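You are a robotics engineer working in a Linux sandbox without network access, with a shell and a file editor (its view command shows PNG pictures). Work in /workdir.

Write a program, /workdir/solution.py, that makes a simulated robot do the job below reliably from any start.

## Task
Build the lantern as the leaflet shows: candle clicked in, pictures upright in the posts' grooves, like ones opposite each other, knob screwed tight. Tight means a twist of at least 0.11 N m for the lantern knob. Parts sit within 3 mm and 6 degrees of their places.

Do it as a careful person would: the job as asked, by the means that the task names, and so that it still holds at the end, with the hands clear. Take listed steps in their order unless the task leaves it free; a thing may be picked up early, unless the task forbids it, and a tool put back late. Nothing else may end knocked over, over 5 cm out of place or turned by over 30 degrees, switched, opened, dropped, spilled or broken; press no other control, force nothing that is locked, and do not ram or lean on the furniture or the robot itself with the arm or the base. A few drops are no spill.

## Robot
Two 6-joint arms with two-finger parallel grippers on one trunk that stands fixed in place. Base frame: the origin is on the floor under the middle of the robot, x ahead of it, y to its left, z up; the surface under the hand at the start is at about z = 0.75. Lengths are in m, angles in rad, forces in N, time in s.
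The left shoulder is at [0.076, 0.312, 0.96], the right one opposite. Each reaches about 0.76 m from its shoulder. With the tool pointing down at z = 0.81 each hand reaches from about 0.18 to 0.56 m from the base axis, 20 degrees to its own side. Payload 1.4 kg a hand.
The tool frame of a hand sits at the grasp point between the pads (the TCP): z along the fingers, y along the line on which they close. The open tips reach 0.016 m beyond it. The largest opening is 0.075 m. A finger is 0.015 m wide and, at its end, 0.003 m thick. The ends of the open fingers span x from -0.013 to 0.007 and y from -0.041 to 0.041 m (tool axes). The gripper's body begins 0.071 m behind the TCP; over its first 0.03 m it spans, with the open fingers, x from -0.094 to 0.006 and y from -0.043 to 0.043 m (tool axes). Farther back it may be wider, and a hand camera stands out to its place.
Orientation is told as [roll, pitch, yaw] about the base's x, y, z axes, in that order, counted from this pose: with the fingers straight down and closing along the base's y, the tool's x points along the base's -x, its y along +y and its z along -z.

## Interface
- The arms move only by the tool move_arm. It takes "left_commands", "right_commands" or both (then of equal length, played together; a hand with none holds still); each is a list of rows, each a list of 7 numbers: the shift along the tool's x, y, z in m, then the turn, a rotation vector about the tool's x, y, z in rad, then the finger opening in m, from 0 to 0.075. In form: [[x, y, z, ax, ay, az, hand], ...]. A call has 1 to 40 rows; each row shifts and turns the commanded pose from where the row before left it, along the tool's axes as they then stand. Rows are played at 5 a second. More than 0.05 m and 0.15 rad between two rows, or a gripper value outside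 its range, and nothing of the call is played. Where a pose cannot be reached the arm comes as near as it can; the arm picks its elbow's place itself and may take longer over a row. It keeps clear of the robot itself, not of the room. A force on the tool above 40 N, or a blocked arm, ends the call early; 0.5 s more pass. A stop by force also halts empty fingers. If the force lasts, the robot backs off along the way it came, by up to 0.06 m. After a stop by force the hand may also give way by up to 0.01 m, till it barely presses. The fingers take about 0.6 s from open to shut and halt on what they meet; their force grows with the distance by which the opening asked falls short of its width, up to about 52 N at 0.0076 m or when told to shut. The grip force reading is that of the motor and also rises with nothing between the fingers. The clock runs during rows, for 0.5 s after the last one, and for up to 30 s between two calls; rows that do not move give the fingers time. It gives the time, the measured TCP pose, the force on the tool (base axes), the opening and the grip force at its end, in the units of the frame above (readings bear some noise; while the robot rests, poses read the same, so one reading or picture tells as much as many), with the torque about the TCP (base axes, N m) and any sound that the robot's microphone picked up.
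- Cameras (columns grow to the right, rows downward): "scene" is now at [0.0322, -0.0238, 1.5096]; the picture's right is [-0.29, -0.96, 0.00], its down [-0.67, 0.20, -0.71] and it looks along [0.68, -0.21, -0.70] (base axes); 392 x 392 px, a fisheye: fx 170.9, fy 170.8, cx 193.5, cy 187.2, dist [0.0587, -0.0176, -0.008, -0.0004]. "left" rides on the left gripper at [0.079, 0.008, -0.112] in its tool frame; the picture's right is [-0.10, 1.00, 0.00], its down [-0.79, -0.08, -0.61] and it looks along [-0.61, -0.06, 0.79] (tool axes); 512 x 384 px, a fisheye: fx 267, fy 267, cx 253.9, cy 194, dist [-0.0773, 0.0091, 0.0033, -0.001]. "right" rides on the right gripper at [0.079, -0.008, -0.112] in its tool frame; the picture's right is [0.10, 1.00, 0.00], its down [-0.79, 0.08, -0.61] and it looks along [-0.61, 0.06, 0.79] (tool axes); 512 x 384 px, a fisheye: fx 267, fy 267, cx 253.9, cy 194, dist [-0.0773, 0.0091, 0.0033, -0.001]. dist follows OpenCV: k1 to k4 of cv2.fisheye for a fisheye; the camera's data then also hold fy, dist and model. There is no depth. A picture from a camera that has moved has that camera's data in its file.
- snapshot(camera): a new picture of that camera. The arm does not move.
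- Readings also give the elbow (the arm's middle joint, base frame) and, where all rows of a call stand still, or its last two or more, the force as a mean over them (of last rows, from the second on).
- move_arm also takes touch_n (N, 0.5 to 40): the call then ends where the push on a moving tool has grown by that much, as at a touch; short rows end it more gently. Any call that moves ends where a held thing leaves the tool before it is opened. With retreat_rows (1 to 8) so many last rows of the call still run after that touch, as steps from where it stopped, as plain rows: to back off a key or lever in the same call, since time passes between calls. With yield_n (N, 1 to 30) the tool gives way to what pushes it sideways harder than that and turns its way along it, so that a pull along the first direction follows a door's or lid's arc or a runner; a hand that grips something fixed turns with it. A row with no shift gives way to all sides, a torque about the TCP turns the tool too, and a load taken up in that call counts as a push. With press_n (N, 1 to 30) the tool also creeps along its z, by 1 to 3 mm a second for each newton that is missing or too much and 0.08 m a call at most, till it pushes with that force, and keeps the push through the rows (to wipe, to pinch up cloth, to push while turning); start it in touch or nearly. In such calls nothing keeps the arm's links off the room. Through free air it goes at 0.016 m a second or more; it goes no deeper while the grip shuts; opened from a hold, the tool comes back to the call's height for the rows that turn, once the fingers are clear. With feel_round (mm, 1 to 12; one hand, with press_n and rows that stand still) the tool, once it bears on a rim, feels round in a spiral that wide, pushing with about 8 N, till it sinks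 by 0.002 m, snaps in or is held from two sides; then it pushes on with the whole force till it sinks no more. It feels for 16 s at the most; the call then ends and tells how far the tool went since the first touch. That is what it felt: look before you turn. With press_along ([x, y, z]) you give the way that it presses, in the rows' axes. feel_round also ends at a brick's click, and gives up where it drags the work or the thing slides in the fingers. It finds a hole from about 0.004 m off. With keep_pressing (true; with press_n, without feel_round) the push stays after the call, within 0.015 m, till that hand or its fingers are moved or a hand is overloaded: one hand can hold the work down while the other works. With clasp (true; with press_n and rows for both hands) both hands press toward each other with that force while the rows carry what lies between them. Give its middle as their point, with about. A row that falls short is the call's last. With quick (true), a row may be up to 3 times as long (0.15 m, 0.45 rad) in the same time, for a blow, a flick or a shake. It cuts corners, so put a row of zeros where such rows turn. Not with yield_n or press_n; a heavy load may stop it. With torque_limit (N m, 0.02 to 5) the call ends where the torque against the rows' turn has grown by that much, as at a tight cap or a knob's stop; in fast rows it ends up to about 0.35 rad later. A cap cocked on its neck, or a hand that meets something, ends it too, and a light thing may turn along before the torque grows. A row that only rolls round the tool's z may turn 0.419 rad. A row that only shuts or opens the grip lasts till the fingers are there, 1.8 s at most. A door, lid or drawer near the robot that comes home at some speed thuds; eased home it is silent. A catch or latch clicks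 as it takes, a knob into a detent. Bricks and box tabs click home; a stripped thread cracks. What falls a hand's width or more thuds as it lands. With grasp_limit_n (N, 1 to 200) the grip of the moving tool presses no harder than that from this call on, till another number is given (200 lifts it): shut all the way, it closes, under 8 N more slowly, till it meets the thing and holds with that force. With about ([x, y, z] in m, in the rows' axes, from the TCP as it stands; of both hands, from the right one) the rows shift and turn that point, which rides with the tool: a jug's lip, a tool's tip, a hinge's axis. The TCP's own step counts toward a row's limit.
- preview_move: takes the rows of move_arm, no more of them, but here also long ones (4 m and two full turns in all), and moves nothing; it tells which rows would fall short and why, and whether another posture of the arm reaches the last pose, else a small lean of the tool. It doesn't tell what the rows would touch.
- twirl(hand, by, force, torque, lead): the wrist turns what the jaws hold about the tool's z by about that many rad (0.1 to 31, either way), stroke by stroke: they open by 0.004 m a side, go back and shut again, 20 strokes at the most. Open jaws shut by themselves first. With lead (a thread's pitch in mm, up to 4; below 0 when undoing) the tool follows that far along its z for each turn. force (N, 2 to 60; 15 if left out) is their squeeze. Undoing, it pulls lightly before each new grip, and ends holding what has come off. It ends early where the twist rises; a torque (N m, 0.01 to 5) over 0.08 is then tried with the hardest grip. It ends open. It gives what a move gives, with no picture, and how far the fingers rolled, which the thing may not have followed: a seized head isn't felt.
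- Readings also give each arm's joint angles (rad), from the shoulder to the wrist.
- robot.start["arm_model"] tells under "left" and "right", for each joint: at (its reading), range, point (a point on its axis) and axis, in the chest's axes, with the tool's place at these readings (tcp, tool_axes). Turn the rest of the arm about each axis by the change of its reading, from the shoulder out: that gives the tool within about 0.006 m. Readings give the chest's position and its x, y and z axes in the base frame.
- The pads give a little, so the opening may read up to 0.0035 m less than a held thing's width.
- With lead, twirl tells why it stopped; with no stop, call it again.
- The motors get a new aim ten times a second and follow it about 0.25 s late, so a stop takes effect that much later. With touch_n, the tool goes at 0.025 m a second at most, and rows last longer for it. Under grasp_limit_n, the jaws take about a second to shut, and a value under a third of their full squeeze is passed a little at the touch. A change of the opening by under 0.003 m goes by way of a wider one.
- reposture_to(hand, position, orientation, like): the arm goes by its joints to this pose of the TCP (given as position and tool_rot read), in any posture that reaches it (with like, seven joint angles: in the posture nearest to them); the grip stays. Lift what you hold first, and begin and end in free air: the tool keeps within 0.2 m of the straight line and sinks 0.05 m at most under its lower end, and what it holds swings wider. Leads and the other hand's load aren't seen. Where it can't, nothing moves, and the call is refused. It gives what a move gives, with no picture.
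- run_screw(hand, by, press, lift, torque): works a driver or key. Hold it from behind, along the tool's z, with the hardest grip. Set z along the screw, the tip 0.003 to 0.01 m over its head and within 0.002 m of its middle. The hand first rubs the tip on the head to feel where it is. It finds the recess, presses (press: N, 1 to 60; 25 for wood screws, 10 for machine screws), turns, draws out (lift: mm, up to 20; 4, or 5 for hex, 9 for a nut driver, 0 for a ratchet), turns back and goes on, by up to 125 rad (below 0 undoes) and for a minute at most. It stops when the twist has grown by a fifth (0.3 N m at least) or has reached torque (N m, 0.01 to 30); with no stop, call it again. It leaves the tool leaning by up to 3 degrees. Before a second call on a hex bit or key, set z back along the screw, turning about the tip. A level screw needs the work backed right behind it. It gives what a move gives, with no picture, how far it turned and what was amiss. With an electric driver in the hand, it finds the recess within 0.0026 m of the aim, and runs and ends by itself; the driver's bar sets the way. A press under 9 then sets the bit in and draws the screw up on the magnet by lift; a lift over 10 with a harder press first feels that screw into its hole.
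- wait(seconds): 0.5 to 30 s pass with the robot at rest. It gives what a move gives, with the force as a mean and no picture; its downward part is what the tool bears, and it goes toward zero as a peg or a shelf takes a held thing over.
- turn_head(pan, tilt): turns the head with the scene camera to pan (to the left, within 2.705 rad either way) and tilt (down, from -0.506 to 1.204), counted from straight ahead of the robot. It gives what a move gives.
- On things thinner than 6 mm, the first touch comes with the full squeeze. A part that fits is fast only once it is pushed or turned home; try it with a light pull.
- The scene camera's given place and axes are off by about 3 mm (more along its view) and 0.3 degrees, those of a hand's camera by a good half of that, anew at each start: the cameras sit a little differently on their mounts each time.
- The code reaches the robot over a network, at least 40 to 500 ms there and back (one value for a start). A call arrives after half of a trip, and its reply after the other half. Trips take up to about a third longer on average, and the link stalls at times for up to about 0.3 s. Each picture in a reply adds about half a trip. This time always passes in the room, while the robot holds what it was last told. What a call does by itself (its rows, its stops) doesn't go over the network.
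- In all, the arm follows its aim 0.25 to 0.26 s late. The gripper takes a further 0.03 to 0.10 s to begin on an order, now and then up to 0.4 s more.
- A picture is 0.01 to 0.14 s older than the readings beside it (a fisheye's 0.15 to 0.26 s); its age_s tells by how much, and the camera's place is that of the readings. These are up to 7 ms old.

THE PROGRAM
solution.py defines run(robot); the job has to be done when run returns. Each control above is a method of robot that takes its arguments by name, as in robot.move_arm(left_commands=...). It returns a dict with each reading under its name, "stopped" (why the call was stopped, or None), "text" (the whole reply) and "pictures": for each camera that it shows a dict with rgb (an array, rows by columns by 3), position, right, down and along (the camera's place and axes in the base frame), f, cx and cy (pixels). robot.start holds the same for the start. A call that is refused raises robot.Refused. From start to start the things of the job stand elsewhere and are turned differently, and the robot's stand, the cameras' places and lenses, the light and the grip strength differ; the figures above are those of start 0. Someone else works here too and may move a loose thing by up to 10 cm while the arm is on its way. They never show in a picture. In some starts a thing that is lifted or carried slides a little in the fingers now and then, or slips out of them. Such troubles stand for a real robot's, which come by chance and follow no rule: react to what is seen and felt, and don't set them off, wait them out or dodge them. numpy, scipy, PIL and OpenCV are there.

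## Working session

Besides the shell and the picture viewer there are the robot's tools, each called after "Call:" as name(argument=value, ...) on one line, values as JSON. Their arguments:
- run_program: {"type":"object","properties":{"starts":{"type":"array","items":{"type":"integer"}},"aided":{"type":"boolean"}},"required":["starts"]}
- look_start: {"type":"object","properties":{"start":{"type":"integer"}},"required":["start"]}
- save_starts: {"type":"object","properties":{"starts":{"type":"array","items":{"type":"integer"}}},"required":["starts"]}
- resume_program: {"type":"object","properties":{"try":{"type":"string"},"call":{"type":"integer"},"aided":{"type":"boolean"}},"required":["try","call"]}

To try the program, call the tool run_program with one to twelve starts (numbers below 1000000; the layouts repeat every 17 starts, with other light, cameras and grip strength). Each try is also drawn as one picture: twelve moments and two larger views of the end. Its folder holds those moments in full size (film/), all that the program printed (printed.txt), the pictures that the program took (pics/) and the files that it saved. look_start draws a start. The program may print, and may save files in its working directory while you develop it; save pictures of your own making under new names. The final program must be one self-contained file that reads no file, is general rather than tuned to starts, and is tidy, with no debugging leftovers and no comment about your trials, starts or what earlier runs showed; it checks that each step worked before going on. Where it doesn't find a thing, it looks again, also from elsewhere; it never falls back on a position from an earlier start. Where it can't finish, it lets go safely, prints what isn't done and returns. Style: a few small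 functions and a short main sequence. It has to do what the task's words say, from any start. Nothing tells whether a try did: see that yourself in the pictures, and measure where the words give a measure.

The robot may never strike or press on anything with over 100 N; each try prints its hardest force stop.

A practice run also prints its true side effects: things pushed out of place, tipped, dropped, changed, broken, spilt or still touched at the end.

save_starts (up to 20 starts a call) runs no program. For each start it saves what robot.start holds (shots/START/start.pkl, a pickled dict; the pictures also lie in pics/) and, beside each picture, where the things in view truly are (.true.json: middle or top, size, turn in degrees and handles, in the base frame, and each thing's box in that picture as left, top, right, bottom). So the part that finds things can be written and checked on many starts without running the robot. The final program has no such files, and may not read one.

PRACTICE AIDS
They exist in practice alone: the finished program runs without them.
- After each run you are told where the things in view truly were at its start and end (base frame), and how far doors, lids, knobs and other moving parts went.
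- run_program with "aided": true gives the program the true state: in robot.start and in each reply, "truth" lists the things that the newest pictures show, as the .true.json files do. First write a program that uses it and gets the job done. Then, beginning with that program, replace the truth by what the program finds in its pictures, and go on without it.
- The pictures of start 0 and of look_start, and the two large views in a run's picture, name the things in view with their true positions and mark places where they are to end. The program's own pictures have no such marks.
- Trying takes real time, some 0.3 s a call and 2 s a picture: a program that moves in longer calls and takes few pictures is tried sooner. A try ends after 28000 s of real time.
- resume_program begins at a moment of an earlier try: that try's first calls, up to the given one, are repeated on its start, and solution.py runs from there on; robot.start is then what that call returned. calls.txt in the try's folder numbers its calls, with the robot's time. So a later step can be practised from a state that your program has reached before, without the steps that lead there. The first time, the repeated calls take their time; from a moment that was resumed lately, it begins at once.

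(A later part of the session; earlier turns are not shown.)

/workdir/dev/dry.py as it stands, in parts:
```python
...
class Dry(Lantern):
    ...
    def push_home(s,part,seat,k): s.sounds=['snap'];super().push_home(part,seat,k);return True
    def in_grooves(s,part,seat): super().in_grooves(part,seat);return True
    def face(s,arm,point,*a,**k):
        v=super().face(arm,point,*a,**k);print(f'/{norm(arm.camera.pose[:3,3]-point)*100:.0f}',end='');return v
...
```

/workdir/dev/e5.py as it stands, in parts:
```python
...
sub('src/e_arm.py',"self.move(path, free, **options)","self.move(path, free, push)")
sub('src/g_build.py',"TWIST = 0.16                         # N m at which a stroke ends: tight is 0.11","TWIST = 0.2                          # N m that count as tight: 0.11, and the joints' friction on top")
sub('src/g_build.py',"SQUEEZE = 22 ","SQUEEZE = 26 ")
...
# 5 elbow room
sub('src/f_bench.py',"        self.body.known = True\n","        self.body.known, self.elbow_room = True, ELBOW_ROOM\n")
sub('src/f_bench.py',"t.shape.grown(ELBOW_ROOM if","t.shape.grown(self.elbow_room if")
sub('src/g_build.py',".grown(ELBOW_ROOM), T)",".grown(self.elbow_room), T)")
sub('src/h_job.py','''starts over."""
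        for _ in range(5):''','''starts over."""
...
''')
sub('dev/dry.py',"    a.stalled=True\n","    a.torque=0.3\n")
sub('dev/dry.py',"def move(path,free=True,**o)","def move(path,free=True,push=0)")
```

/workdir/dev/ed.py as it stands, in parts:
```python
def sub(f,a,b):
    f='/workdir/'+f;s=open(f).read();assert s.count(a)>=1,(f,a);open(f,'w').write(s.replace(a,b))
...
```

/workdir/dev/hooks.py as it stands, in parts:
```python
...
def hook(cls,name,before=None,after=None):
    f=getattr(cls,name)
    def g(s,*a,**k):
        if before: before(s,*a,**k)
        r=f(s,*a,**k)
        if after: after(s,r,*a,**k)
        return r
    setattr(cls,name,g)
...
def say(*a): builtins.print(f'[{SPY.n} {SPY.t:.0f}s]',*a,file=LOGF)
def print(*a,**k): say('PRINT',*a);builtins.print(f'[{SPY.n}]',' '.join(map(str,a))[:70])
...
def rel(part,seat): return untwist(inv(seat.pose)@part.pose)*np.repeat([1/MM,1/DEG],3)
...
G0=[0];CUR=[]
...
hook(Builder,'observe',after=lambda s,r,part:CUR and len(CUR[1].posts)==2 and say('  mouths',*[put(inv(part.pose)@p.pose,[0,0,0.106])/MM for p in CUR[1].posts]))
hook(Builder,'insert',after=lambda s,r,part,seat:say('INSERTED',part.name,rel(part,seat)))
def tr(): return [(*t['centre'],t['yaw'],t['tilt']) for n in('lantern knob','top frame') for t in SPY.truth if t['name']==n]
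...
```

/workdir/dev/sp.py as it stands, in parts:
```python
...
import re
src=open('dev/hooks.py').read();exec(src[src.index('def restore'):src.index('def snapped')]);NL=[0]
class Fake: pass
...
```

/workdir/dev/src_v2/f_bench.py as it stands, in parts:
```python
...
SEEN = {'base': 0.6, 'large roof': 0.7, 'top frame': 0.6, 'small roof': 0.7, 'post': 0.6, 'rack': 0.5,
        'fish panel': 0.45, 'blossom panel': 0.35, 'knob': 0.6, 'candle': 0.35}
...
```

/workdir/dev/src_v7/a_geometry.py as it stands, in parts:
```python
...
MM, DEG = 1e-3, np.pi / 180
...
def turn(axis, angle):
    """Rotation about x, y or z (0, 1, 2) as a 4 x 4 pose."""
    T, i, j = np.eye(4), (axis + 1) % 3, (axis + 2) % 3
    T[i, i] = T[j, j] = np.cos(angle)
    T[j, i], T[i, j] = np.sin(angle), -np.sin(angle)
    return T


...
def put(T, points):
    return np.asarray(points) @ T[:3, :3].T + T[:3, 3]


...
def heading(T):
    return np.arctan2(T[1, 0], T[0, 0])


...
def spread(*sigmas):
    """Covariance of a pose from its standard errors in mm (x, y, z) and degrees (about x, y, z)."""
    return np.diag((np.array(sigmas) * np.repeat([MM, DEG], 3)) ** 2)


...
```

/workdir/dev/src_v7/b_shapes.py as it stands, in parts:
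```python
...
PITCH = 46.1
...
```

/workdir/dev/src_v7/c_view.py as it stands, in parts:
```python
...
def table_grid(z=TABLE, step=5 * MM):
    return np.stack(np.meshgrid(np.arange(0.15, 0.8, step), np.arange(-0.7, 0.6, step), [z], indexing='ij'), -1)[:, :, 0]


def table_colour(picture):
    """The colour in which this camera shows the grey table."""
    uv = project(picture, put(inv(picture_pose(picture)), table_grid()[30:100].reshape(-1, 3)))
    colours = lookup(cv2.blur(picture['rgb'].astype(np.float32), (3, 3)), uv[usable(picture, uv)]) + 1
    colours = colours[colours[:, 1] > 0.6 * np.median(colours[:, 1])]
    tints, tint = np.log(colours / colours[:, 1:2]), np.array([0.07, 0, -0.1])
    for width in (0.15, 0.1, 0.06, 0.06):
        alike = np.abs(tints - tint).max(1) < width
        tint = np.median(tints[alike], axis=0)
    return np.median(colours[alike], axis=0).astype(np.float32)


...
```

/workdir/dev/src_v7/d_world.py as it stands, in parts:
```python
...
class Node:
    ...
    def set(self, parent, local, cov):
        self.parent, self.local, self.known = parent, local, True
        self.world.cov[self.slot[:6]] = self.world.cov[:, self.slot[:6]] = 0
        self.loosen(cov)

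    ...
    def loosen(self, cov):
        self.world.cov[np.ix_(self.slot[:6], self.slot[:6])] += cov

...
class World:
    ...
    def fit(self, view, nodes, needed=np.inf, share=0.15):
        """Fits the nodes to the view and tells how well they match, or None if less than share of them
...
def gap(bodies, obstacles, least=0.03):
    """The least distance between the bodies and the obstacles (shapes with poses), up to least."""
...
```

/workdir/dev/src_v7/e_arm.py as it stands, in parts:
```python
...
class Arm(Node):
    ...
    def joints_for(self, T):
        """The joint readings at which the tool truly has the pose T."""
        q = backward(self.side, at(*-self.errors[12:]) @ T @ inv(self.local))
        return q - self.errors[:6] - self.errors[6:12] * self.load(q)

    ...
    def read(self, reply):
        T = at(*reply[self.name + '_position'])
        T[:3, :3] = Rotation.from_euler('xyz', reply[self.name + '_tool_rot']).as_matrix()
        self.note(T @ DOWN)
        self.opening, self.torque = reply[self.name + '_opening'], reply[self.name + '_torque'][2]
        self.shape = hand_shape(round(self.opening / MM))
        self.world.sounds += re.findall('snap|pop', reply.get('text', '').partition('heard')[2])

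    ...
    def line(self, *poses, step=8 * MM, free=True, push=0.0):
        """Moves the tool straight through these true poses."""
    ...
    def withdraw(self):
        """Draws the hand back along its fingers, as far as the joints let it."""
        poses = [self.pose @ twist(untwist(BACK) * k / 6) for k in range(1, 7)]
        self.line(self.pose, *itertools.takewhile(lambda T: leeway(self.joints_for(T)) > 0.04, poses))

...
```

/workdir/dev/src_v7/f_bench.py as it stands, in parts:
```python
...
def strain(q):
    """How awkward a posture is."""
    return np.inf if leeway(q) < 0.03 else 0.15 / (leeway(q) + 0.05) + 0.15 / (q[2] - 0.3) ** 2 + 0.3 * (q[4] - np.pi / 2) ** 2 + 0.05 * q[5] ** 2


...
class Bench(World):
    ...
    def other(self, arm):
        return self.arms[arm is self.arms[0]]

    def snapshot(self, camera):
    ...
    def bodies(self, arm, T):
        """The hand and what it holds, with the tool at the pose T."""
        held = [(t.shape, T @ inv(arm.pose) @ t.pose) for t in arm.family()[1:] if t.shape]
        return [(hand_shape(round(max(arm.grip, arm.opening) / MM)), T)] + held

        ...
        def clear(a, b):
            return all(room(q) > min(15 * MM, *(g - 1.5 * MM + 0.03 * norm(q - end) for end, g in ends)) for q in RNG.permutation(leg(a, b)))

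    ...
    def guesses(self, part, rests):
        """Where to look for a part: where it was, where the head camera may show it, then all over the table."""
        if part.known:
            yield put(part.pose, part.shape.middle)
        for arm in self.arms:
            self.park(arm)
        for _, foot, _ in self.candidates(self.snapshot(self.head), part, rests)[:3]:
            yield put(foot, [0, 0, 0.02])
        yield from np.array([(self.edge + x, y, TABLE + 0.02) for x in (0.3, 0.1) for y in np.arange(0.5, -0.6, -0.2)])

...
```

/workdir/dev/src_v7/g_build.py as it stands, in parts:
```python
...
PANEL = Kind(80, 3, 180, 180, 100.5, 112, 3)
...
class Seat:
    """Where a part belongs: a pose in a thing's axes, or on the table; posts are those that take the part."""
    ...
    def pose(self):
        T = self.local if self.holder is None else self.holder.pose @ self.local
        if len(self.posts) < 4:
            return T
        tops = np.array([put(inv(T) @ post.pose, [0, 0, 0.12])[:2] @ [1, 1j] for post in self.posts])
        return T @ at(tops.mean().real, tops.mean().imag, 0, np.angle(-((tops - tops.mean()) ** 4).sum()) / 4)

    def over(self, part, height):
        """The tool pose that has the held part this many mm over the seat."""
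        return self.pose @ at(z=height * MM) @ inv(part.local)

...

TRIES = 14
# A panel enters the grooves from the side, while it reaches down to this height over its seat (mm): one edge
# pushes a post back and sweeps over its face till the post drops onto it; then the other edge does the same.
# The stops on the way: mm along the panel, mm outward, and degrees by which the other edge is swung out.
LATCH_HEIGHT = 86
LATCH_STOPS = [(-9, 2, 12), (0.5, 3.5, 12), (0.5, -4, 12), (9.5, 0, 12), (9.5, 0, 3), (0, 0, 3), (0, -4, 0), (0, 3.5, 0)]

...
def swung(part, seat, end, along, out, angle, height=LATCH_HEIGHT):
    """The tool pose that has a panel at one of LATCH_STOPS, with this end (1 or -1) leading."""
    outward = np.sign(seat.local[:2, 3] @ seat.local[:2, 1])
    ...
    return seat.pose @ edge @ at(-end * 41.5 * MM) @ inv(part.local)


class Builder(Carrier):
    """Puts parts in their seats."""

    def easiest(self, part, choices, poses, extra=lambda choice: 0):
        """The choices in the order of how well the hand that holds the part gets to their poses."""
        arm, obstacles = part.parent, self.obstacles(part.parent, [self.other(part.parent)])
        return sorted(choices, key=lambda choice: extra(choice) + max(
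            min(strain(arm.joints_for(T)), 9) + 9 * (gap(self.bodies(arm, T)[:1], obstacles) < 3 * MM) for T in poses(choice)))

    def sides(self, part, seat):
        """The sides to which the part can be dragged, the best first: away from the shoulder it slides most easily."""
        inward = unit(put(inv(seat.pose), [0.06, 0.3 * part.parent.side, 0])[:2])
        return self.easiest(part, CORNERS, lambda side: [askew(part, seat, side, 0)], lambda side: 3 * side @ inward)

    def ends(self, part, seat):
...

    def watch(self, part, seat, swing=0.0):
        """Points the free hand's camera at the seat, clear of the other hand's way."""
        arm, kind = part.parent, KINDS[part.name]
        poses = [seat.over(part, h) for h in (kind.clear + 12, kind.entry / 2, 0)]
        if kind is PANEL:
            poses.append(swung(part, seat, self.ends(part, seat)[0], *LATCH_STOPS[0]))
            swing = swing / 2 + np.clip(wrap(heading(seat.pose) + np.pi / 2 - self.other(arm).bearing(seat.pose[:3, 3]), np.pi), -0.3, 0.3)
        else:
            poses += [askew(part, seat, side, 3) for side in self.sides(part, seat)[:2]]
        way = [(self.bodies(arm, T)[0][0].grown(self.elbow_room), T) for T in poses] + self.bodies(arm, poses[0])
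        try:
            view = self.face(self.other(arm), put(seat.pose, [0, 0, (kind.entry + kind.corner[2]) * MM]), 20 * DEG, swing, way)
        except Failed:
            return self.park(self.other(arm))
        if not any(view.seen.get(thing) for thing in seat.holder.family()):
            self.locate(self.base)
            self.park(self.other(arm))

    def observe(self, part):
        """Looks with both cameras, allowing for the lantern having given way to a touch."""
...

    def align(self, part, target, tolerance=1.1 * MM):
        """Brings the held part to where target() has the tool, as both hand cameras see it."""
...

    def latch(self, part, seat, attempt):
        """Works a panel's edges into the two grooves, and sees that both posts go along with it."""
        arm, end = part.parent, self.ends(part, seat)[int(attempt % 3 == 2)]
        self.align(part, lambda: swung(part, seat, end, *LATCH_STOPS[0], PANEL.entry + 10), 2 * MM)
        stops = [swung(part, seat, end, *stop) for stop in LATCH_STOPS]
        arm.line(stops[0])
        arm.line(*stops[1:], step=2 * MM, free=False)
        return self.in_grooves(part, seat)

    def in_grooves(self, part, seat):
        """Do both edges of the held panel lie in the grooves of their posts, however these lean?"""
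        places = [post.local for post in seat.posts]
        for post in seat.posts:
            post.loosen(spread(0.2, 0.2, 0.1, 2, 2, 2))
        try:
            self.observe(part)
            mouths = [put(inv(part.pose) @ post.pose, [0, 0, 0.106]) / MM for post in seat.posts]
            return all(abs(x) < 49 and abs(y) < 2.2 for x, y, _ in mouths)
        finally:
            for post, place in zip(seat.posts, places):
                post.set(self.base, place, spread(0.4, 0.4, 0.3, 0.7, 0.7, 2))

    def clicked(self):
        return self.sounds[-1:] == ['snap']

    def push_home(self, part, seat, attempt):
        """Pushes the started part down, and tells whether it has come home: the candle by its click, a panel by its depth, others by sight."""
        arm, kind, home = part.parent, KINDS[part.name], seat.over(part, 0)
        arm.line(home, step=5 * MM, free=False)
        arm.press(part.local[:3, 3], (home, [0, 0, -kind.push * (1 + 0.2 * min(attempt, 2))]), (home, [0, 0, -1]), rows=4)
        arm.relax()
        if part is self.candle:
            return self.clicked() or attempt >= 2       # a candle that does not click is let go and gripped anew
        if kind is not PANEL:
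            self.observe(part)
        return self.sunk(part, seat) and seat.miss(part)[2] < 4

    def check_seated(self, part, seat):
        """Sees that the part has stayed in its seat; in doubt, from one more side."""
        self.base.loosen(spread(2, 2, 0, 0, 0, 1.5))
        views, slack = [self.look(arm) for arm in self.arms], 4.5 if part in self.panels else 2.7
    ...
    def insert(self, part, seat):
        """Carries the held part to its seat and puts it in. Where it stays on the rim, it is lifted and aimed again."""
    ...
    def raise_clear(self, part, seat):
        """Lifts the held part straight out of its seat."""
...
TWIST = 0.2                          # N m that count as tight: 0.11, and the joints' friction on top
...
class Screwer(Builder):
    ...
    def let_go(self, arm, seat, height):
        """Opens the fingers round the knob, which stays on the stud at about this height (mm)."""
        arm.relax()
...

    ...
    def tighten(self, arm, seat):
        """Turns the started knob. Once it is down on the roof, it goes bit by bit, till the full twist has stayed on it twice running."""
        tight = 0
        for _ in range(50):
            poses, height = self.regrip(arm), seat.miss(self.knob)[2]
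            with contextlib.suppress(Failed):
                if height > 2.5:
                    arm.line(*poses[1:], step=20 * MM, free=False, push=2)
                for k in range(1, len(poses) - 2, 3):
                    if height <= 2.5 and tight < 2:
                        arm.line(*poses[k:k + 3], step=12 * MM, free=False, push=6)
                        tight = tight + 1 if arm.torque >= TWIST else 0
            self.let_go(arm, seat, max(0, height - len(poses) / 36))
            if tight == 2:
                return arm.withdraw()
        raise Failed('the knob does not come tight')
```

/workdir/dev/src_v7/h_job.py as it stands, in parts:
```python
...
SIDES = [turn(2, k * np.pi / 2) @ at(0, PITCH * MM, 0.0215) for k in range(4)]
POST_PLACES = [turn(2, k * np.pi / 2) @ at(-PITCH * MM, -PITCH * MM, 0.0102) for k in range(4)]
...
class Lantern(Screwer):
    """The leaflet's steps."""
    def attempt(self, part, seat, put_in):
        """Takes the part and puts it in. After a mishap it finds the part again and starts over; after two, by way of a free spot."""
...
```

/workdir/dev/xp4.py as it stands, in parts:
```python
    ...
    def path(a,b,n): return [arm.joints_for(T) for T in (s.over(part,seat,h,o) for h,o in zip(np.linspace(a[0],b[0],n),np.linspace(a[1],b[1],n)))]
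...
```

```bash
cd /workdir; python3 - <<'E'
import sys; sys.path.insert(0,'dev')
from ed import *
f='src/g_build.py'
s=open(f).read()
a=s.index('    def latch(self');b=s.index('    def clicked(self)')
s=s[:a]+'''    def latch(self, part, seat, attempt):
        """Works a panel's edges into the two grooves and lowers it most of the way. Tells whether both edges run in them."""
        arm, end = part.parent, self.ends(part, seat)[int(attempt % 3 == 2)]
        self.align(part, lambda: swung(part, seat, end, *LATCH_STOPS[0], PANEL.entry + 10), 2 * MM)
        stops = [swung(part, seat, end, *stop) for stop in LATCH_STOPS]
        arm.line(stops[0])
        arm.line(*stops[1:], step=2 * MM, free=False)
        if not self.at_grooves(part, seat):
            return False
        arm.line(seat.over(part, 18), step=5 * MM, free=False)
        return not self.splayed(part, seat)

    @contextlib.contextmanager
    def leaning(self, posts, degrees):
        """Meanwhile, the posts may be found to lean by about so much in their holes."""
        places = [post.local for post in posts]
        for post in posts:
            post.loosen(spread(0.2, 0.2, 0.1, degrees, degrees, 2))
        try:
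            yield
        finally:
            for post, place in zip(posts, places):
                post.set(self.base, place, spread(0.4, 0.4, 0.3, 0.7, 0.7, 2))

    def at_grooves(self, part, seat):
        """Do both edges of the held panel stand at the grooves of their posts?"""
        with self.leaning(seat.posts, 2):
            self.observe(part)
            mouths = [put(inv(part.pose) @ post.pose, GROOVE_TOP) / MM for post in seat.posts]
        return all(abs(x) < 49 and abs(y) < 2.2 for x, y, _ in mouths)

    def splayed(self, part, seat):
        """Does the held panel force its posts apart? Then an edge rides on the face beside its groove."""
        with self.leaning(seat.posts, 3):
            for arm in (self.other(part.parent), part.parent):
                view = self.snapshot(arm.camera)
                for thing in (self.base, *seat.posts):
                    self.fit(view, [thing], SEEN[thing.name])
            one, two = (put(post.local, GROOVE_TOP) / MM for post in seat.posts)
        return norm(one - two) > 2 * PITCH + 5

'''+s[b:]
open(f,'w').write(s)
sub(f,"LATCH_STOPS = [","GROOVE_TOP = (0, 0, 0.106)\nLATCH_STOPS = [") if False else None
sub(f,"TRIES = 14\n","TRIES = 14\nGROOVE_TOP = (0, 0, 0.106)           # in a post's axes\n")
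sub('src/c_view.py',"np.arange(-0.7, 0.6, step)","np.arange(-0.7, 0.8, step)")
sub('src/c_view.py',"table_grid()[30:100]","table_grid()[30:100, :260]")
sub('src/f_bench.py',"np.arange(0.5, -0.6, -0.2)","np.arange(0.6, -0.7, -0.2)")
for d in ('dev/dry.py','dev/drylib.py'):
    sub(d,"    def in_grooves(s,part,seat): super().in_grooves(part,seat);return True\n","    def at_grooves(s,part,seat): super().at_grooves(part,seat);return True\n    def splayed(s,part,seat): return False\n")
sub('dev/hooks.py',"hook(Builder,'insert',","""_lean=Builder.leaning
@contextlib.contextmanager
def _leaning(s,posts,deg):
    with _lean(s,posts,deg):
        yield
        if deg==3: say('  SPLAY',round(norm(put(posts[0].local,GROOVE_TOP)-put(posts[1].local,GROOVE_TOP))/MM,1),[round(r,2) for n,r in SC],rel(*CUR));SC.clear()
Builder.leaning=_leaning
hook(Builder,'insert',""")
E
python3 dev/w10.py 033; for s in 88 90 93 95; do echo == $s; grep -E 'PRINT|STOP|SLID|locate|spot' runs/033_start$s/log.txt | sed -n '9,40p' | cut -c1-170; done
```

```text
candle [(1, 10), (3, 1)]
post [(1, 35), (2, 1), (3, 3), (4, 3), (5, 1), (8, 1)]
panel [(1, 34), (2, 2), (3, 2), (4, 1), (8, 2), (9, 1), (27, 1)]
top [(1, 7), (2, 1), (3, 1), (6, 1)]
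large [(1, 10)]
small [(1, 9), (2, 1)]
knob [(1, 6), (2, 2), (3, 2)]
[('033_start10', 'panel', 8), ('033_start86', 'post', 8), ('033_start86', 'panel', 27), ('033_start88', 'panel', 8), ('033_start90', 'panel', 9), ('033_start90', 'top', 6)]
== 88
[15 36s] locate rack True
[41 98s] locate top frame True
[44 105s] locate small roof True
[87 181s] SLID candle [ 0.58  0.08 -0.32 -0.05 -3.38 -0.  ]
[98 195s] SLID candle [-0.3   0.04 -0.17 -0.08  3.63  0.07]
[171 322s] SLID post [ 0.6  -0.16 -3.7   0.96 -1.12  0.9 ]
[207 373s] SLID post [ 3.12 -0.02  0.19  0.98 -0.31  0.49]
[239 424s] SLID post [-1.21  0.03  1.27 -0.1   5.73 -0.07]
[245 432s] SLID post [ 1.79  0.04 -1.26  0.21 -6.38  0.36]
[291 501s] SLID post [ -3.9    0.27 -11.99   0.2   -0.3    0.85]
[295 504s] SLID post [-1.03 -0.23  8.3  -0.34 14.61  0.31]
[301 513s] SLID post [ 6.87  0.06  6.18 -0.04 -8.15 -0.21]
[306 520s] SLID post [ 1.61  0.13 -3.46  0.23 -6.2   0.01]
[404 688s] SLID blossom panel [-4.35 -0.05 -4.3   0.04 -1.94 -0.17]
[450 779s] SLID fish panel [ 1.81  0.68 -3.11  0.02 -1.08 -0.75]
[680 1160s] SLID top frame [ 1.15 -0.05  3.08 -0.01 -0.27 -0.13]
[942 1709s] PRINT end, real 4519 cpu 226
== 90
[15 39s] locate rack True
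[35 84s] locate top frame True
[38 90s] locate small roof True
[41 96s] locate candle True
[44 101s] spot candle None [0.675, -0.684, 0.752] True
[52 122s] spot candle None [0.675, -0.684, 0.752] True
[55 128s] spot candle None [0.675, -0.684, 0.752] True
[58 133s] spot candle None [0.675, -0.684, 0.752] True
[61 139s] spot candle None [0.675, -0.684, 0.752] True
[64 144s] spot candle None [0.675, -0.684, 0.752] True
[67 148s] spot candle True [0.491, -0.003, 0.752] True
[111 243s]    STOP move_arm None left hand out of reach, approached as far as the arm can: row 1 (row 1: the arm would meet the other arm; short by 0.011 m and 0.017 rad)
[112 244s] PRINT the left arm was stopped: out of reach
[114 246s]    STOP move_arm None left hand out of reach, approached as far as the arm can: row 1 (row 1: the arm would meet the other arm; short by 0.006 m and 0.0 rad) 
[213 389s] SLID post [ 3.11 -0.01  0.86  0.41 -2.12 -0.02]
[375 640s] SLID post [ 1.03 -0.02 -2.21 -0.19 -3.57  0.03]
[825 1417s] SLID top frame [ 2.81  0.03  5.33 -0.59  2.82  0.3 ]
[974 1641s]    STOP move_arm None right hand out of reach, approached as far as the arm can: row 1 (row 1: joint 4 at its end (1 is at the shoulder); short by 0.007 m and
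[975 1642s] PRINT the right arm was stopped: out of reach
[1154 2068s] PRINT end, real 5223 cpu 234
== 93
[15 41s] locate rack True
[45 109s] locate small roof True
[48 118s] locate knob True
[68 152s]    STOP move_arm stopped in row 5 (right hand): the held thing left the tool; the commanded pose is now the measured one stopped in row 5 (right hand): the held
[69 153s] PRINT the right arm was stopped: stopped in row 5 (right hand): the held thing left the tool; the commanded pose is now the measured one
[70 154s] locate base True
[402 736s] SLID blossom panel [-3.15 -0.02  0.98 -0.15  0.91 -0.03]
[443 822s] SLID blossom panel [ 1.03  0.15  3.   -0.23 -0.58 -0.22]
[910 1794s] PRINT end, real 4471 cpu 184
== 95
[14 39s] locate rack True
[37 84s] locate top frame True
[44 114s] PRINT the knob is not where it was
[44 114s] locate knob True
[47 118s] spot knob True [0.486, 0.088, 0.752] True
[296 517s] SLID post [-7.91 -0.11 -5.1  -0.04  8.09  0.75]
[300 520s] SLID post [ 8.39  0.13  4.47 -0.29 -8.62  0.15]
[317 543s] SLID post [-8.63  0.17 -3.4   0.22  8.27 -0.49]
[321 546s] SLID post [-2.25 -0.17  3.02 -0.02  2.29  0.04]
[327 554s] SLID post [ 8.82 -0.14  4.89  0.04 -9.01  0.53]
[332 561s] SLID post [ 2.09  0.16 -3.14 -0.09 -1.37  0.17]
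[344 579s] SLID post [-8.9  -0.15 -2.86  0.05  8.53 -0.05]
[351 586s] SLID post [ 6.55  0.01  7.15 -0.18 -7.43 -0.48]
[360 599s] SLID post [ 2.45  0.39 -3.72 -0.01 -1.51 -0.59]
[820 1502s] PRINT end, real 3758 cpu 185
```

```bash
cd /workdir; cat > dev/pl.py <<'E'
import re,glob,numpy as np,sys
num=lambda s:[float(x) for x in re.findall(r'-?\d+\.?\d*(?:e-?\d+)?',s)]
for f in sorted(sum([glob.glob(f'runs/{p}*/log.txt') for p in sys.argv[2:]],[])):
    seq=[];k=0
    for l in open(f):
        b=l.split('] ',1)[-1]
        if b.startswith('took') and 'panel' in b: seq=[b.strip()];k+=1
        elif b.startswith('watch') and seq: seq.append('   '+b.strip())
        elif b.startswith('  mouths'): m=num(b)
        elif b.startswith('aligned'): al=num(b)
        elif 'START' in b and 'panel' in b: v=num(b);seq.append(f"  {l.split()[0][1:]} #{v[0]:.0f} {'T' if 'True' in b else 'F'} al {al[0]:5.1f} {al[1]:5.1f} {al[2]:5.1f} | rel {v[1]:5.1f} {v[2]:5.1f} {v[3]:5.1f} yaw {v[6]:4.1f} | m {m[0]:5.1f} {m[1]:5.1f}  {m[3]:5.1f} {m[4]:5.1f} span {abs(m[0]-m[3]):.1f}")
        elif 'HOME' in b and seq: seq[-1]+=' '+b.split()[1]
        elif 'INSERTED' in b and seq:
            if sum('#' in s for s in seq)>=int(sys.argv[1]): print(f[5:-8],k,*seq,sep='\n')
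            seq=[]
E
python3 dev/pl.py 4 032 033
```

```text
032_start77
1
took blossom panel left 0.0021 tilt 25
   watch 0.339
  327 #0 F al   1.7   0.0   0.9 | rel   1.9   2.2  82.7 yaw  0.2 | m  45.5   0.6  -49.1   0.4 span 94.7
  339 #1 F al   1.1  -1.6   1.2 | rel   2.4   2.5  82.0 yaw  0.2 | m  45.4   0.4  -50.3  -2.2 span 95.7
  354 #2 F al  -0.1  -0.2  -0.5 | rel   1.4   3.3  83.4 yaw  0.5 | m  46.8   0.1  -49.3  -2.8 span 96.1
   watch 0.28
  369 #3 T al   1.4   0.1   0.6 | rel   0.9   2.2  83.7 yaw  0.1 | m  45.1   0.3  -48.6   0.4 span 93.7 True
032_start83
4
took fish panel left 0.002 tilt 24
   watch 0.312
  433 #0 F al   1.9  -1.0   2.2 | rel   2.1   4.1  80.7 yaw  0.5 | m  47.1  -3.3  -49.1   0.3 span 96.1
  451 #1 F al  -0.4   0.2   2.4 | rel   3.8   3.2  81.4 yaw  0.5 | m  43.2   0.4  -50.4   0.3 span 93.6
  466 #2 F al   1.8   0.9  -1.9 | rel   3.7   2.8  83.2 yaw  0.4 | m  43.5   0.1  -50.5   0.2 span 94.1
   watch 0.371
  485 #3 T al   1.4   0.2   1.3 | rel   2.3   1.3  83.4 yaw  0.3 | m  44.3   0.1  -48.9  -0.2 span 93.2 True
032_start87
2
took blossom panel left 0.002 tilt 40
   watch 0.281
  450 #0 F al  -1.1  -0.7  -1.3 | rel  -2.7  -2.1  91.7 yaw -0.8 | m -44.8   0.5   49.4   0.4 span 94.1
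  462 #1 F al   0.4  -1.2  -0.4 | rel  -3.1  -3.0  91.9 yaw -0.8 | m -44.9   0.5   49.6   0.6 span 94.5
  486 #2 F al  -2.1  -2.1   1.6 | rel   0.3  -6.5  88.4 yaw -0.3 | m -49.2   5.3   46.0   0.2 span 95.2
   watch 0.282
  507 #3 F al  -0.8  -2.2  -1.6 | rel  -2.6  -2.8  93.2 yaw -0.5 | m -45.4   0.8   49.1   0.6 span 94.5
  519 #4 F al   0.2  -1.1   1.7 | rel  -3.6  -3.7  95.0 yaw  0.1 | m -45.2   0.8   50.7   2.3 span 95.9
  534 #5 T al   1.6   0.6  -1.6 | rel   0.4  -4.0  84.6 yaw -0.4 | m -46.6   0.5   46.2   0.3 span 92.8 True
033_start101
3
took fish panel left 0.0021 tilt 24
   watch 0.28
  411 #0 F al   1.1  -0.8  -0.1 | rel   1.6  -2.4  84.3 yaw -0.3 | m -48.6   0.1   45.6   2.7 span 94.2
  425 #1 F al  -0.1   0.8   2.7 | rel   1.1  -3.5  83.6 yaw -0.2 | m -48.0  -0.5   45.6   2.2 span 93.6
  441 #2 F al  -1.2  -0.2  -1.6 | rel   1.0  -3.0  86.5 yaw -0.1 | m -47.7  -0.3   45.4   2.5 span 93.0
   watch 0.279
  458 #3 T al  -1.9  -1.3   1.0 | rel   0.9  -3.1  83.6 yaw -0.3 | m -47.9  -0.5   45.5   1.7 span 93.4 True
033_start102
2
took blossom panel left 0.002 tilt 26
   watch 0.282
  337 #0 F al  -2.8  -0.8  -2.9 | rel   3.1  -3.1  82.9 yaw -0.2 | m -50.1   2.9   42.4   9.9 span 92.5
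  356 #1 F al  -0.8   0.5  -1.7 | rel   1.3  -3.6  83.4 yaw -0.3 | m -49.9   0.6   50.0   3.2 span 100.0
  372 #2 F al  -1.7  -0.3  -0.3 | rel   1.2  -3.4  83.0 yaw -0.1 | m -49.5   0.5   45.9   0.2 span 95.3
   watch 0.28
  387 #3 F al  -0.3   0.6  -0.1 | rel   2.5  -3.5  82.9 yaw -0.2 | m -51.0   3.1   46.2   0.1 span 97.2
  404 #4 F al  -1.3   0.3  -1.9 | rel   2.8  -1.9  82.9 yaw -0.3 | m -51.3   1.5   46.4   0.4 span 97.7
  418 #5 F al  -2.2  -0.2   0.3 | rel   2.2  -2.7  80.9 yaw -0.1 | m -50.6   2.4   46.4   0.1 span 97.0
  430 #6 F al  -1.3   0.9  -0.5 | rel   1.1  -3.6  82.8 yaw -0.0 | m -50.7   3.3   45.9   0.1 span 96.7
   watch 0.311
  445 #7 T al   0.9   0.9   1.1 | rel  -0.7  -2.2  84.2 yaw -0.3 | m -47.5   0.5   46.0   0.5 span 93.5 True
033_start88
4
took fish panel left 0.0017 tilt 45
   watch 0.28
  517 #0 F al   0.5  -0.8   0.2 | rel  -0.1  -3.0  90.6 yaw -0.4 | m -46.2   0.3   49.2  -1.5 span 95.4
  532 #1 F al   0.1   0.5  -2.0 | rel   0.0  -2.7  94.9 yaw -0.2 | m -46.6   0.5   49.8  -2.0 span 96.4
  557 #2 F al   2.4  10.6  -8.1 | rel  -8.3 -10.6 100.8 yaw -0.5 | m -45.2   6.8   58.4   6.5 span 103.7
   watch 0.281
  578 #3 F al   0.9  -0.6  -1.4 | rel   0.9  -2.7  92.2 yaw -0.6 | m -47.1   0.2   50.2  -1.8 span 97.3
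  593 #4 F al   0.0  -0.2   0.9 | rel   0.4  -2.4  92.5 yaw -0.2 | m -46.8   0.0   51.4  -2.4 span 98.2
  618 #5 F al   2.6  12.0  -8.5 | rel  -7.3 -12.2 102.0 yaw -1.3 | m -44.3   2.2   50.0   7.1 span 94.3
  631 #6 F al   0.4   1.8   1.8 | rel   5.4  -1.0  80.3 yaw -0.3 | m -51.1  -1.8   44.7   0.1 span 95.8
   watch 0.28
  653 #7 T al   0.8  -1.2  -0.9 | rel  -0.3  -3.7  92.6 yaw  0.2 | m -45.9   0.4   47.7   1.1 span 93.6 True
033_start90
2
took blossom panel left 0.0022 tilt 40
   watch 0.281
  484 #0 F al  -0.3  -1.4  -2.1 | rel  -3.1  -5.9  94.2 yaw -0.5 | m -44.1   0.7   49.0   6.4 span 93.1
  496 #1 F al   0.4  -0.4  -0.5 | rel  -3.1  -6.0  96.3 yaw -0.5 | m -43.8   0.8   50.3  -0.0 span 94.1
  509 #2 F al   1.0  -0.1  -2.3 | rel  -4.2  -3.8  96.3 yaw -0.9 | m -44.4   0.9   50.4   3.7 span 94.8
   watch 0.28
  525 #3 F al  -2.1  -0.2  -2.2 | rel  -3.8  -5.1  95.8 yaw -0.5 | m -43.6   0.8   50.7  -0.5 span 94.3
  545 #4 F al  -1.7  -0.7   0.8 | rel  -2.7  -4.2  91.5 yaw -0.6 | m -44.7   0.7   49.0   0.3 span 93.7
  570 #5 F al  -0.1   3.2   0.9 | rel  -2.1  -4.0  87.7 yaw -0.4 | m -45.0   9.7   54.1   0.8 span 99.1
  584 #6 F al   1.6  -0.5  -3.1 | rel  -2.5  -6.8  94.2 yaw -0.2 | m -47.9   6.6   48.0   1.4 span 95.9
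   watch 0.281
  606 #7 F al  -2.2   0.4   0.3 | rel  -1.2  -6.1  92.0 yaw -0.3 | m -48.2   6.0   50.3  -2.8 span 98.5
  631 #8 T al   1.6   1.5  -6.8 | rel  -0.6  -3.0  86.8 yaw -0.5 | m -45.4   0.8   48.0   0.3 span 93.4 True
```

```bash
cd /workdir; python3 - <<'E'
import sys; sys.path.insert(0,'dev')
from ed import *
f='src/g_build.py'
sub(f,'''            mouths = [put(inv(part.pose) @ post.pose, GROOVE_TOP) / MM for post in seat.posts]
        return all(abs(x) < 49 and abs(y) < 2.2 for x, y, _ in mouths)
''','''            along, across, _ = np.abs([put(inv(part.pose) @ post.pose, GROOVE_TOP) / MM for post in seat.posts]).T
        return along.max() < PITCH + 5.5 and across.max() < 3 and along.sum() + across.max() < 2 * PITCH + 4
''')
s=open(f).read()
a=s.index('    def easiest(self');b=s.index('    def sides(self')
s=s[:a]+'''    def easiest(self, part, choices, poses, extra=lambda choice: 0):
        """The two choices to whose poses the hand with the part gets best; the first one twice, if it cannot get to the second."""
        def effort(choice):
            return max(min(strain(arm.joints_for(T)), 9) + 9 * (gap(self.bodies(arm, T)[:1], obstacles) < 3 * MM) for T in poses(choice))

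        arm, obstacles = part.parent, self.obstacles(part.parent, [self.other(part.parent)])
        first, second = sorted(choices, key=lambda choice: extra(choice) + effort(choice))[:2]
        return first, second if effort(second) < 9 else first

'''+s[b:]
open(f,'w').write(s)
sub(f,'''"""The sides to which the part can be dragged, the best first:''','''"""Two sides to which the part can be dragged, the better first:''')
sub(f,"for side in self.sides(part, seat)[:2]]","for side in self.sides(part, seat)]")
f='src/h_job.py'
sub(f,'''                        tight = tight + 1 if arm.torque >= TWIST else 0
            self.let_go(arm, seat, max(0, height - len(poses) / 36))
            if tight == 2:
                return arm.withdraw()
''','''                        tight = tight + [arm.torque] if arm.torque >= TWIST else []
            self.let_go(arm, seat, max(0, height - len(poses) / 36))
            if len(tight) == 2:
                print(f'The knob is tight at a twist of {tight[-1]:.2f} N m.')
                return arm.withdraw()
''')
sub(f,"        tight = 0\n","        tight = []\n")
sub(f,"if height <= 2.5 and tight < 2:","if height <= 2.5 and len(tight) < 2:")
E
cat > dev/xp11.py <<'E'
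def wedge(s):
    part=[p for p in s.panels if p.parent in s.arms][0];arm=part.parent
    k=min(range(4),key=lambda k:norm((s.base.pose@SIDES[k]-part.pose)[:2,3]))
    spin=round(heading(inv(s.base.pose@SIDES[k])@part.pose)/np.pi)*np.pi
    seat=Seat(s.base,SIDES[k]@turn(2,spin),[s.posts[(k+2)%4],s.posts[(k+3)%4]]);CUR[:]=[part,seat];G0[0]=part.local
    for j in((k+2)%4,(k+3)%4): s.posts[j].set(s.base,s.posts[j].local@turn(2,0) if 0 else POST_PLACES[j],spread(0.4,0.4,0.3,0.7,0.7,2))
    arm.line(seat.over(part,18),step=5*MM,free=False)
    bad=s.splayed(part,seat);say('WEDGED',bad)
    s.raise_clear(part,seat);s.insert(part,seat)
    free=[(k+1)%4,(k+3)%4]
    for p,j in zip([p for p in s.panels if p.name=='fish panel'],free): s.attempt(p,Seat(s.base,SIDES[j],[s.posts[(j+2)%4],s.posts[(j+3)%4]]),s.insert)
Lantern.wedge=wedge
E
EXP=dev/xp11.py sh dev/b.sh "wedge" runs/033_start86/st/157.pkl; sed -n 462,468p runs/033_start86/calls.txt | cut -c1-150
```

```text
1791 lines
resume at call 465
462 806.1 s move_arm
463 808.1 s move_arm
464 808.2 s snapshot
465 808.9 s snapshot
466 813.9 s move_arm
467 816.3 s move_arm
468 817.3 s move_arm
Traceback (most recent call last):
  File "<stdin>", line 25, in <module>
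  File "/workdir/dev/ed.py", line 2, in sub
    f='/workdir/'+f;s=open(f).read();assert s.count(a)>=1,(f,a);open(f,'w').write(s.replace(a,b))
                                            ^^^^^^^^^^^^^
AssertionError: ('/workdir/src/h_job.py', '                        tight = tight + 1 if arm.torque >= TWIST else 0\n            self.let_go(arm, seat, max(0, height - len(poses) / 36))\n            if tight == 2:\n                return arm.withdraw()\n')
```

```bash
cd /workdir; python3 - <<'E'
import sys; sys.path.insert(0,'dev')
from ed import *
f='src/g_build.py'
sub(f,'''                        tight = tight + 1 if arm.torque >= TWIST else 0
            self.let_go(arm, seat, max(0, height - len(poses) / 36))
            if tight == 2:
                return arm.withdraw()
''','''                        tight = tight + [arm.torque] if arm.torque >= TWIST else []
            self.let_go(arm, seat, max(0, height - len(poses) / 36))
            if len(tight) == 2:
                print(f'The knob is tight at a twist of {tight[-1]:.2f} N m.')
                return arm.withdraw()
''')
sub(f,"        tight = 0\n","        tight = []\n")
sub(f,"if height <= 2.5 and tight < 2:","if height <= 2.5 and len(tight) < 2:")
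E
diff -r dev/src_v7 src | grep -c '^[<>]'; EXP=dev/xp11.py sh dev/b.sh "wedge" runs/033_start86/st/157.pkl
```

```text
72
1792 lines
resume at call 465
```

Call:
resume_program(try="033_start86", call=465)

```text
start 86: the program ran to its end; ended at 1049 s after 139 calls; force stops 0; side effects: none; picture: runs/034_start86/film.png
truly, at the start (base frame, m): lantern base middle [0.355, -0.03, 0.765], turned 79.0 degrees; lantern post middle [0.308, 0.147, 0.819], turned -91.0 degrees; lantern post middle [0.36, 0.147, 0.819], turned 89.0 degrees; lantern post middle [0.412, 0.146, 0.819], turned -1.0 degrees; lantern post middle [0.464, 0.145, 0.819], turned 179.0 degrees; blossom panel middle [0.308, 0.272, 0.806], turned -91.0 degrees; fish panel middle [0.36, 0.272, 0.806], turned -91.0 degrees; blossom panel middle [0.464, 0.27, 0.806], turned -91.0 degrees; fish panel middle [0.412, 0.271, 0.806], turned -91.0 degrees; top frame middle [0.318, -0.254, 0.798], turned -167.0 degrees; large roof middle [0.474, -0.22, 0.772], turned -90.0 degrees; small roof middle [0.474, -0.37, 0.769], turned -90.0 degrees; plastic candle middle [0.232, 0.179, 0.776], turned -180.0 degrees; lantern knob middle [0.262, -0.362, 0.773], turned -116.0 degrees; lantern parts rack middle [0.409, 0.231, 0.76], turned -91.0 degrees; lantern parts tray middle [0.4, -0.28, 0.755], turned -90.0 degrees
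truly, at the end (base frame, m): lantern base middle [0.283, 0.004, 0.765], turned 80.0 degrees; lantern post middle [0.247, 0.063, 0.823], turned -101.0 degrees; lantern post middle [0.32, -0.053, 0.823], turned 80.0 degrees; lantern post middle [0.227, -0.038, 0.823], turned -10.0 degrees; lantern post middle [0.338, 0.046, 0.823], turned 170.0 degrees; blossom panel middle [0.292, 0.054, 0.822], turned -11.0 degrees; fish panel middle [0.328, -0.004, 0.822], turned -100.0 degrees; blossom panel middle [0.275, -0.046, 0.822], turned -9.0 degrees; fish panel middle [0.235, 0.011, 0.826], turned -99.0 degrees; top frame middle [0.318, -0.254, 0.798], turned -167.0 degrees; large roof middle [0.474, -0.22, 0.772], turned -90.0 degrees; small roof middle [0.474, -0.37, 0.769], turned -90.0 degrees; plastic candle middle [0.283, 0.004, 0.798], turned -94.0 degrees; lantern knob middle [0.262, -0.362, 0.773], turned -116.0 degrees; lantern parts rack middle [0.409, 0.231, 0.76], turned -91.0 degrees; lantern parts tray middle [0.4, -0.28, 0.755], turned -90.0 degrees
[604] end, real 678 cpu 35
```

```bash
cd /workdir; cut -c1-175 runs/034_start86/log.txt | grep -v 'look .* left' | tail -75
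```

```text
[468 0s] STEP wedge
[471 814s]   SPLAY 93.2 [np.float64(0.9), np.float64(0.95), np.float64(0.87), np.float64(0.89), np.float64(0.99)] [-1.78  0.32 19.83 -0.08  0.05  0.38]
[471 814s] WEDGED False
[476 821s] look 157 right bas0.87 pos0.87 pos0.81 pos0.82 pos0.84 blo0.70 blo0.70 can1.10
[476 821s] watch 0.309
[479 824s] look 158 right bas0.87 pos0.86 pos0.80 pos0.80 pos0.81 blo0.53 blo0.74 blo0.74 can1.09
[480 824s]   mouths [ 47.06   0.34 -28.66] [-44.69   1.58 -27.87]
[483 829s] look 160 right bas0.86 pos0.87 pos0.80 pos0.82 pos0.82 blo0.59 blo0.58 can1.07
[484 829s]   mouths [ 55.55  -1.86 -18.98] [-34.25 -20.88 -18.23]
[486 832s] look 162 right bas0.88 pos0.88 pos0.79 pos0.83 pos0.83 blo0.65 blo0.65 can1.07
[487 832s]   mouths [ 54.28  -0.03 -15.89] [-35.55 -18.69 -15.11]
[487 832s] aligned [0.45 0.69 0.33 0.02 0.11 0.16]
[491 846s] look 164 right bas0.85 pos0.80 pos0.84 pos0.84 pos0.80 blo0.77 blo0.77 can1.10
[492 846s]   mouths [46.4  -0.07 10.03] [-45.35   1.22  11.86]
[495 851s]   SPLAY 92.6 [np.float64(0.87), np.float64(0.93), np.float64(0.85), np.float64(0.9), np.float64(0.94)] [-1.49 -0.   18.12 -0.18 -0.07  0.18]
[495 851s]   START blossom panel 0 True [-1.49 -0.   18.12 -0.18 -0.07  0.18] 
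[497 856s]   pressed 2 [-0.33 -1.22 -0.42 -0.07 -0.09  0.29] [0.2, -1.0, 2.2]
[498 856s]   HOME True [-1.6  -1.51 -0.24  0.04 -0.15  0.42]
[503 861s] look 167 right bas0.86 pos0.87 pos0.89 pos0.95 blo0.87 blo0.69
[503 861s] INSERTED blossom panel [ 0.   -0.38  0.71  0.47  0.41 -2.2 ]
[503 861s] TAKE fish panel [0.358, 0.272, 0.752]
[513 879s] took fish panel left 0.0019 tilt 25
[516 887s] look 171 right bas0.68 pos0.88 pos0.93 pos0.88 pos0.89 blo0.65 blo0.83 can1.04
[516 887s] watch 0.281
[519 894s] look 172 right bas0.66 pos0.87 pos0.92 pos0.89 pos0.86 fis1.09 fis1.10 blo0.65 blo0.88 can1.07
[520 894s]   mouths [-42.14  -2.58 -30.31] [ 50.69  -3.54 -31.32]
[523 899s] look 174 right bas0.66 pos0.87 pos0.93 pos0.89 pos0.86 fis1.23 fis1.23 blo0.64 blo0.88 can1.06
[524 899s]   mouths [-35.64  18.18 -17.31] [ 54.69  -1.81 -17.57]
[524 899s] aligned [ 1.15 -0.51  1.94 -0.09  0.27  0.09]
[528 913s] look 176 right bas0.67 pos0.86 pos0.91 pos0.88 pos0.83 fis1.08 fis1.08 blo0.71 blo0.89 can1.07
[529 913s]   mouths [-45.23   0.2    9.44] [47.52 -0.39  8.25]
[532 918s]   SPLAY 92.6 [np.float64(0.67), np.float64(1.0), np.float32(0.35), np.float64(0.75), np.float64(0.92)] [-1.41  0.36 20.77 -0.47  0.41 -0.05]
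[532 918s]   START fish panel 0 True [-1.41  0.36 20.77 -0.47  0.41 -0.05] 
[534 923s]   pressed 2 [-1.29 -0.52  0.03 -0.08  0.19 -0.35] [-0.4, 1.2, 0.8]
[535 924s]   HOME True [-0.96 -1.29  0.21 -0.18  0.3  -0.18]
[540 929s] look 179 right bas0.65 pos0.89 pos0.92 pos0.85 pos0.43! fis0.99 blo0.60 blo0.97 can1.18
[540 929s] INSERTED fish panel [-0.   -1.1  -2.45  1.07 -0.13  0.89]
[540 929s] TAKE fish panel [0.41, 0.271, 0.751]
[552 950s] took fish panel left 0.0018 tilt 25
[555 958s] look 183 right bas0.10! top0.64 pos0.62 pos0.86 pos0.50 pos0.77 fis1.14 blo0.74 blo0.71 can0.97
[555 958s] watch 0.312
[558 968s] look 184 right bas0.10! top0.64 pos0.61 pos0.87 pos0.50! fis1.10 fis0.99 fis0.99 blo0.57 blo0.73 can1.03
[559 968s]   mouths [ 40.69  -3.84 -31.52] [-52.16  -2.34 -28.34]
[561 972s] look 186 right bas0.10! top0.64 pos0.57 pos0.85 pos0.50! fis1.06 fis0.95 fis0.95 blo0.75 can1.08
[562 972s]   mouths [ 37.26 -20.34 -17.26] [-53.27   0.18 -17.48]
[562 972s] aligned [-1.33  1.18  2.32  0.58  0.17  0.55]
[566 986s] look 188 right bas0.10! top0.64 pos0.55 pos0.87 pos0.48! fis1.09 fis0.96 fis0.96 blo0.73 can1.04
[567 986s]   mouths [48.72 -3.85  8.24] [-38.97   0.35   9.35]
[567 986s]   START fish panel 0 False [ 1.42  3.9  86.35 -0.26 -0.81  1.33] 
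[570 990s] look 190 right bas0.10! top0.64 pos0.61 pos0.88 pos0.49! fis1.09 fis0.96 fis0.96 blo0.68 blo0.74 can1.05
[571 990s]   mouths [ 42.95  -5.94 -24.06] [-50.3   -4.84 -22.97]
[574 996s] look 192 right bas0.10! top0.64 pos0.56 pos0.86 pos0.50! fis1.06 fis0.94 fis0.94 blo0.74 can1.05
[575 996s]   mouths [ 35.43 -18.43 -15.02] [-55.15   2.23 -14.9 ]
[575 996s] aligned [ 0.46 -0.68 -0.13 -0.1   0.07  0.78]
[579 1010s] look 194 right bas0.10! top0.63 pos0.54 pos0.88 pos0.47! fis1.08 fis0.93 fis0.93 blo0.76 can1.01
[580 1010s] SLID fish panel [ 3.65  1.4  -1.08  0.61  1.42 -1.81]
[580 1010s]   mouths [47.92 -3.07  8.47] [-47.97  -0.06  10.98]
[580 1010s]   START fish panel 1 False [ 0.67  2.84 85.76 -0.23 -1.41  0.85] 
[583 1014s] look 196 right bas0.10! top0.63 pos0.60 pos0.88 pos0.50 fis1.08 fis0.96 fis0.96 blo0.76 can1.02
[584 1014s]   mouths [ 46.69  -4.64 -23.83] [-46.54  -3.77 -22.72]
[587 1019s] look 198 right bas0.09! top0.63 pos0.59 pos0.89 pos0.48! fis1.08 fis0.97 fis0.92 blo0.75 can1.04
[588 1019s]   mouths [ 56.9   -0.22 -17.04] [-34.   -20.5  -17.11]
[588 1019s] aligned [-0.24  1.85  1.93 -0.16 -0.07 -0.74]
[592 1033s] look 200 right bas0.09! top0.63 pos0.54 pos0.89 pos0.48! fis1.07 fis0.94 fis0.94 blo0.76 can1.04
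[593 1033s]   mouths [46.99  0.48 10.86] [-47.71   0.06  11.36]
[596 1038s]   SPLAY 95.7 [np.float32(0.08), np.float64(0.5), np.float64(0.45), np.float64(0.92)] [ 0.52  1.54 19.22 -0.37 -0.03  0.26]
[596 1038s]   START fish panel 2 True [ 0.52  1.54 19.22 -0.37 -0.03  0.26] 
[598 1043s]   pressed 2 [ 1.69 -0.48  3.24 -0.12 -0.06  0.29] [0.6, -0.5, 3.1]
[599 1044s]   HOME True [ 1.42 -0.78  3.73 -0.17 -0.    0.26]
[604 1049s] look 203 right bas0.09! top0.63 pos0.53 pos0.69 pos0.28! pos0.72 fis1.09 fis0.78 blo0.78 blo0.39!
[604 1049s] INSERTED fish panel [-1.36 -0.44  0.19 -0.38  0.01  0.99]
[604 1049s] PRINT end, real 678 cpu 35
```

```bash
cd /workdir; d=runs/034_start86; ls $d/pics | grep png | tail -8 | tr '\n' ' '; grep -E 'look (20[0-3]|18[0-5]) ' $d/log.txt | cut -c1-170; python3 - <<'E'
import cv2,numpy as np,glob
d='runs/034_start86/'
ims=[cv2.imread(d+f'ov/{k:03d}.jpg') for k in (183,201,202)]
P=sorted(glob.glob(d+'pics/*.png'))
ims+=[cv2.resize(cv2.imread(f)[::-1,::-1],(1024,768),interpolation=cv2.INTER_CUBIC) for f in P[-4:-2]]+[cv2.imread(d+'ov/203.jpg')]
ims=[cv2.resize(i,(660,495),interpolation=cv2.INTER_AREA) for i in ims]
cv2.imwrite('dev/a.png',np.vstack([np.hstack(ims[:3]),np.hstack(ims[3:])]))
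E
```

```text
636_right.png 637_left.png 641_right.png 642_left.png 644_right.png 645_left.png 653_left.png 654_right.png [543 938s] look 180 left rac0.71 pos0.77 fis0.37!
[545 940s] look 181 left rac0.72 pos0.78 fis0.45
[552 950s] look 182 left rac0.71 pos0.79 fis0.81
[555 958s] look 183 right bas0.10! top0.64 pos0.62 pos0.86 pos0.50 pos0.77 fis1.14 blo0.74 blo0.71 can0.97
[558 968s] look 184 right bas0.10! top0.64 pos0.61 pos0.87 pos0.50! fis1.10 fis0.99 fis0.99 blo0.57 blo0.73 can1.03
[559 968s] look 185 left bas0.73 pos0.73 pos0.75 pos0.68 pos0.93 fis0.61 fis0.81 blo0.79 blo0.87 can1.06
[592 1033s] look 200 right bas0.09! top0.63 pos0.54 pos0.89 pos0.48! fis1.07 fis0.94 fis0.94 blo0.76 can1.04
[593 1033s] look 201 left pos0.87 pos0.72 pos0.72 pos0.91 fis0.64 fis0.79 blo0.73 blo0.81 can1.11
[603 1049s] look 202 left bas0.66 pos0.80 pos0.76 pos0.76 pos0.53 fis0.67 fis0.76 blo0.51 blo0.41
[604 1049s] look 203 right bas0.09! top0.63 pos0.53 pos0.69 pos0.28! pos0.72 fis1.09 fis0.78 blo0.78 blo0.39!
```

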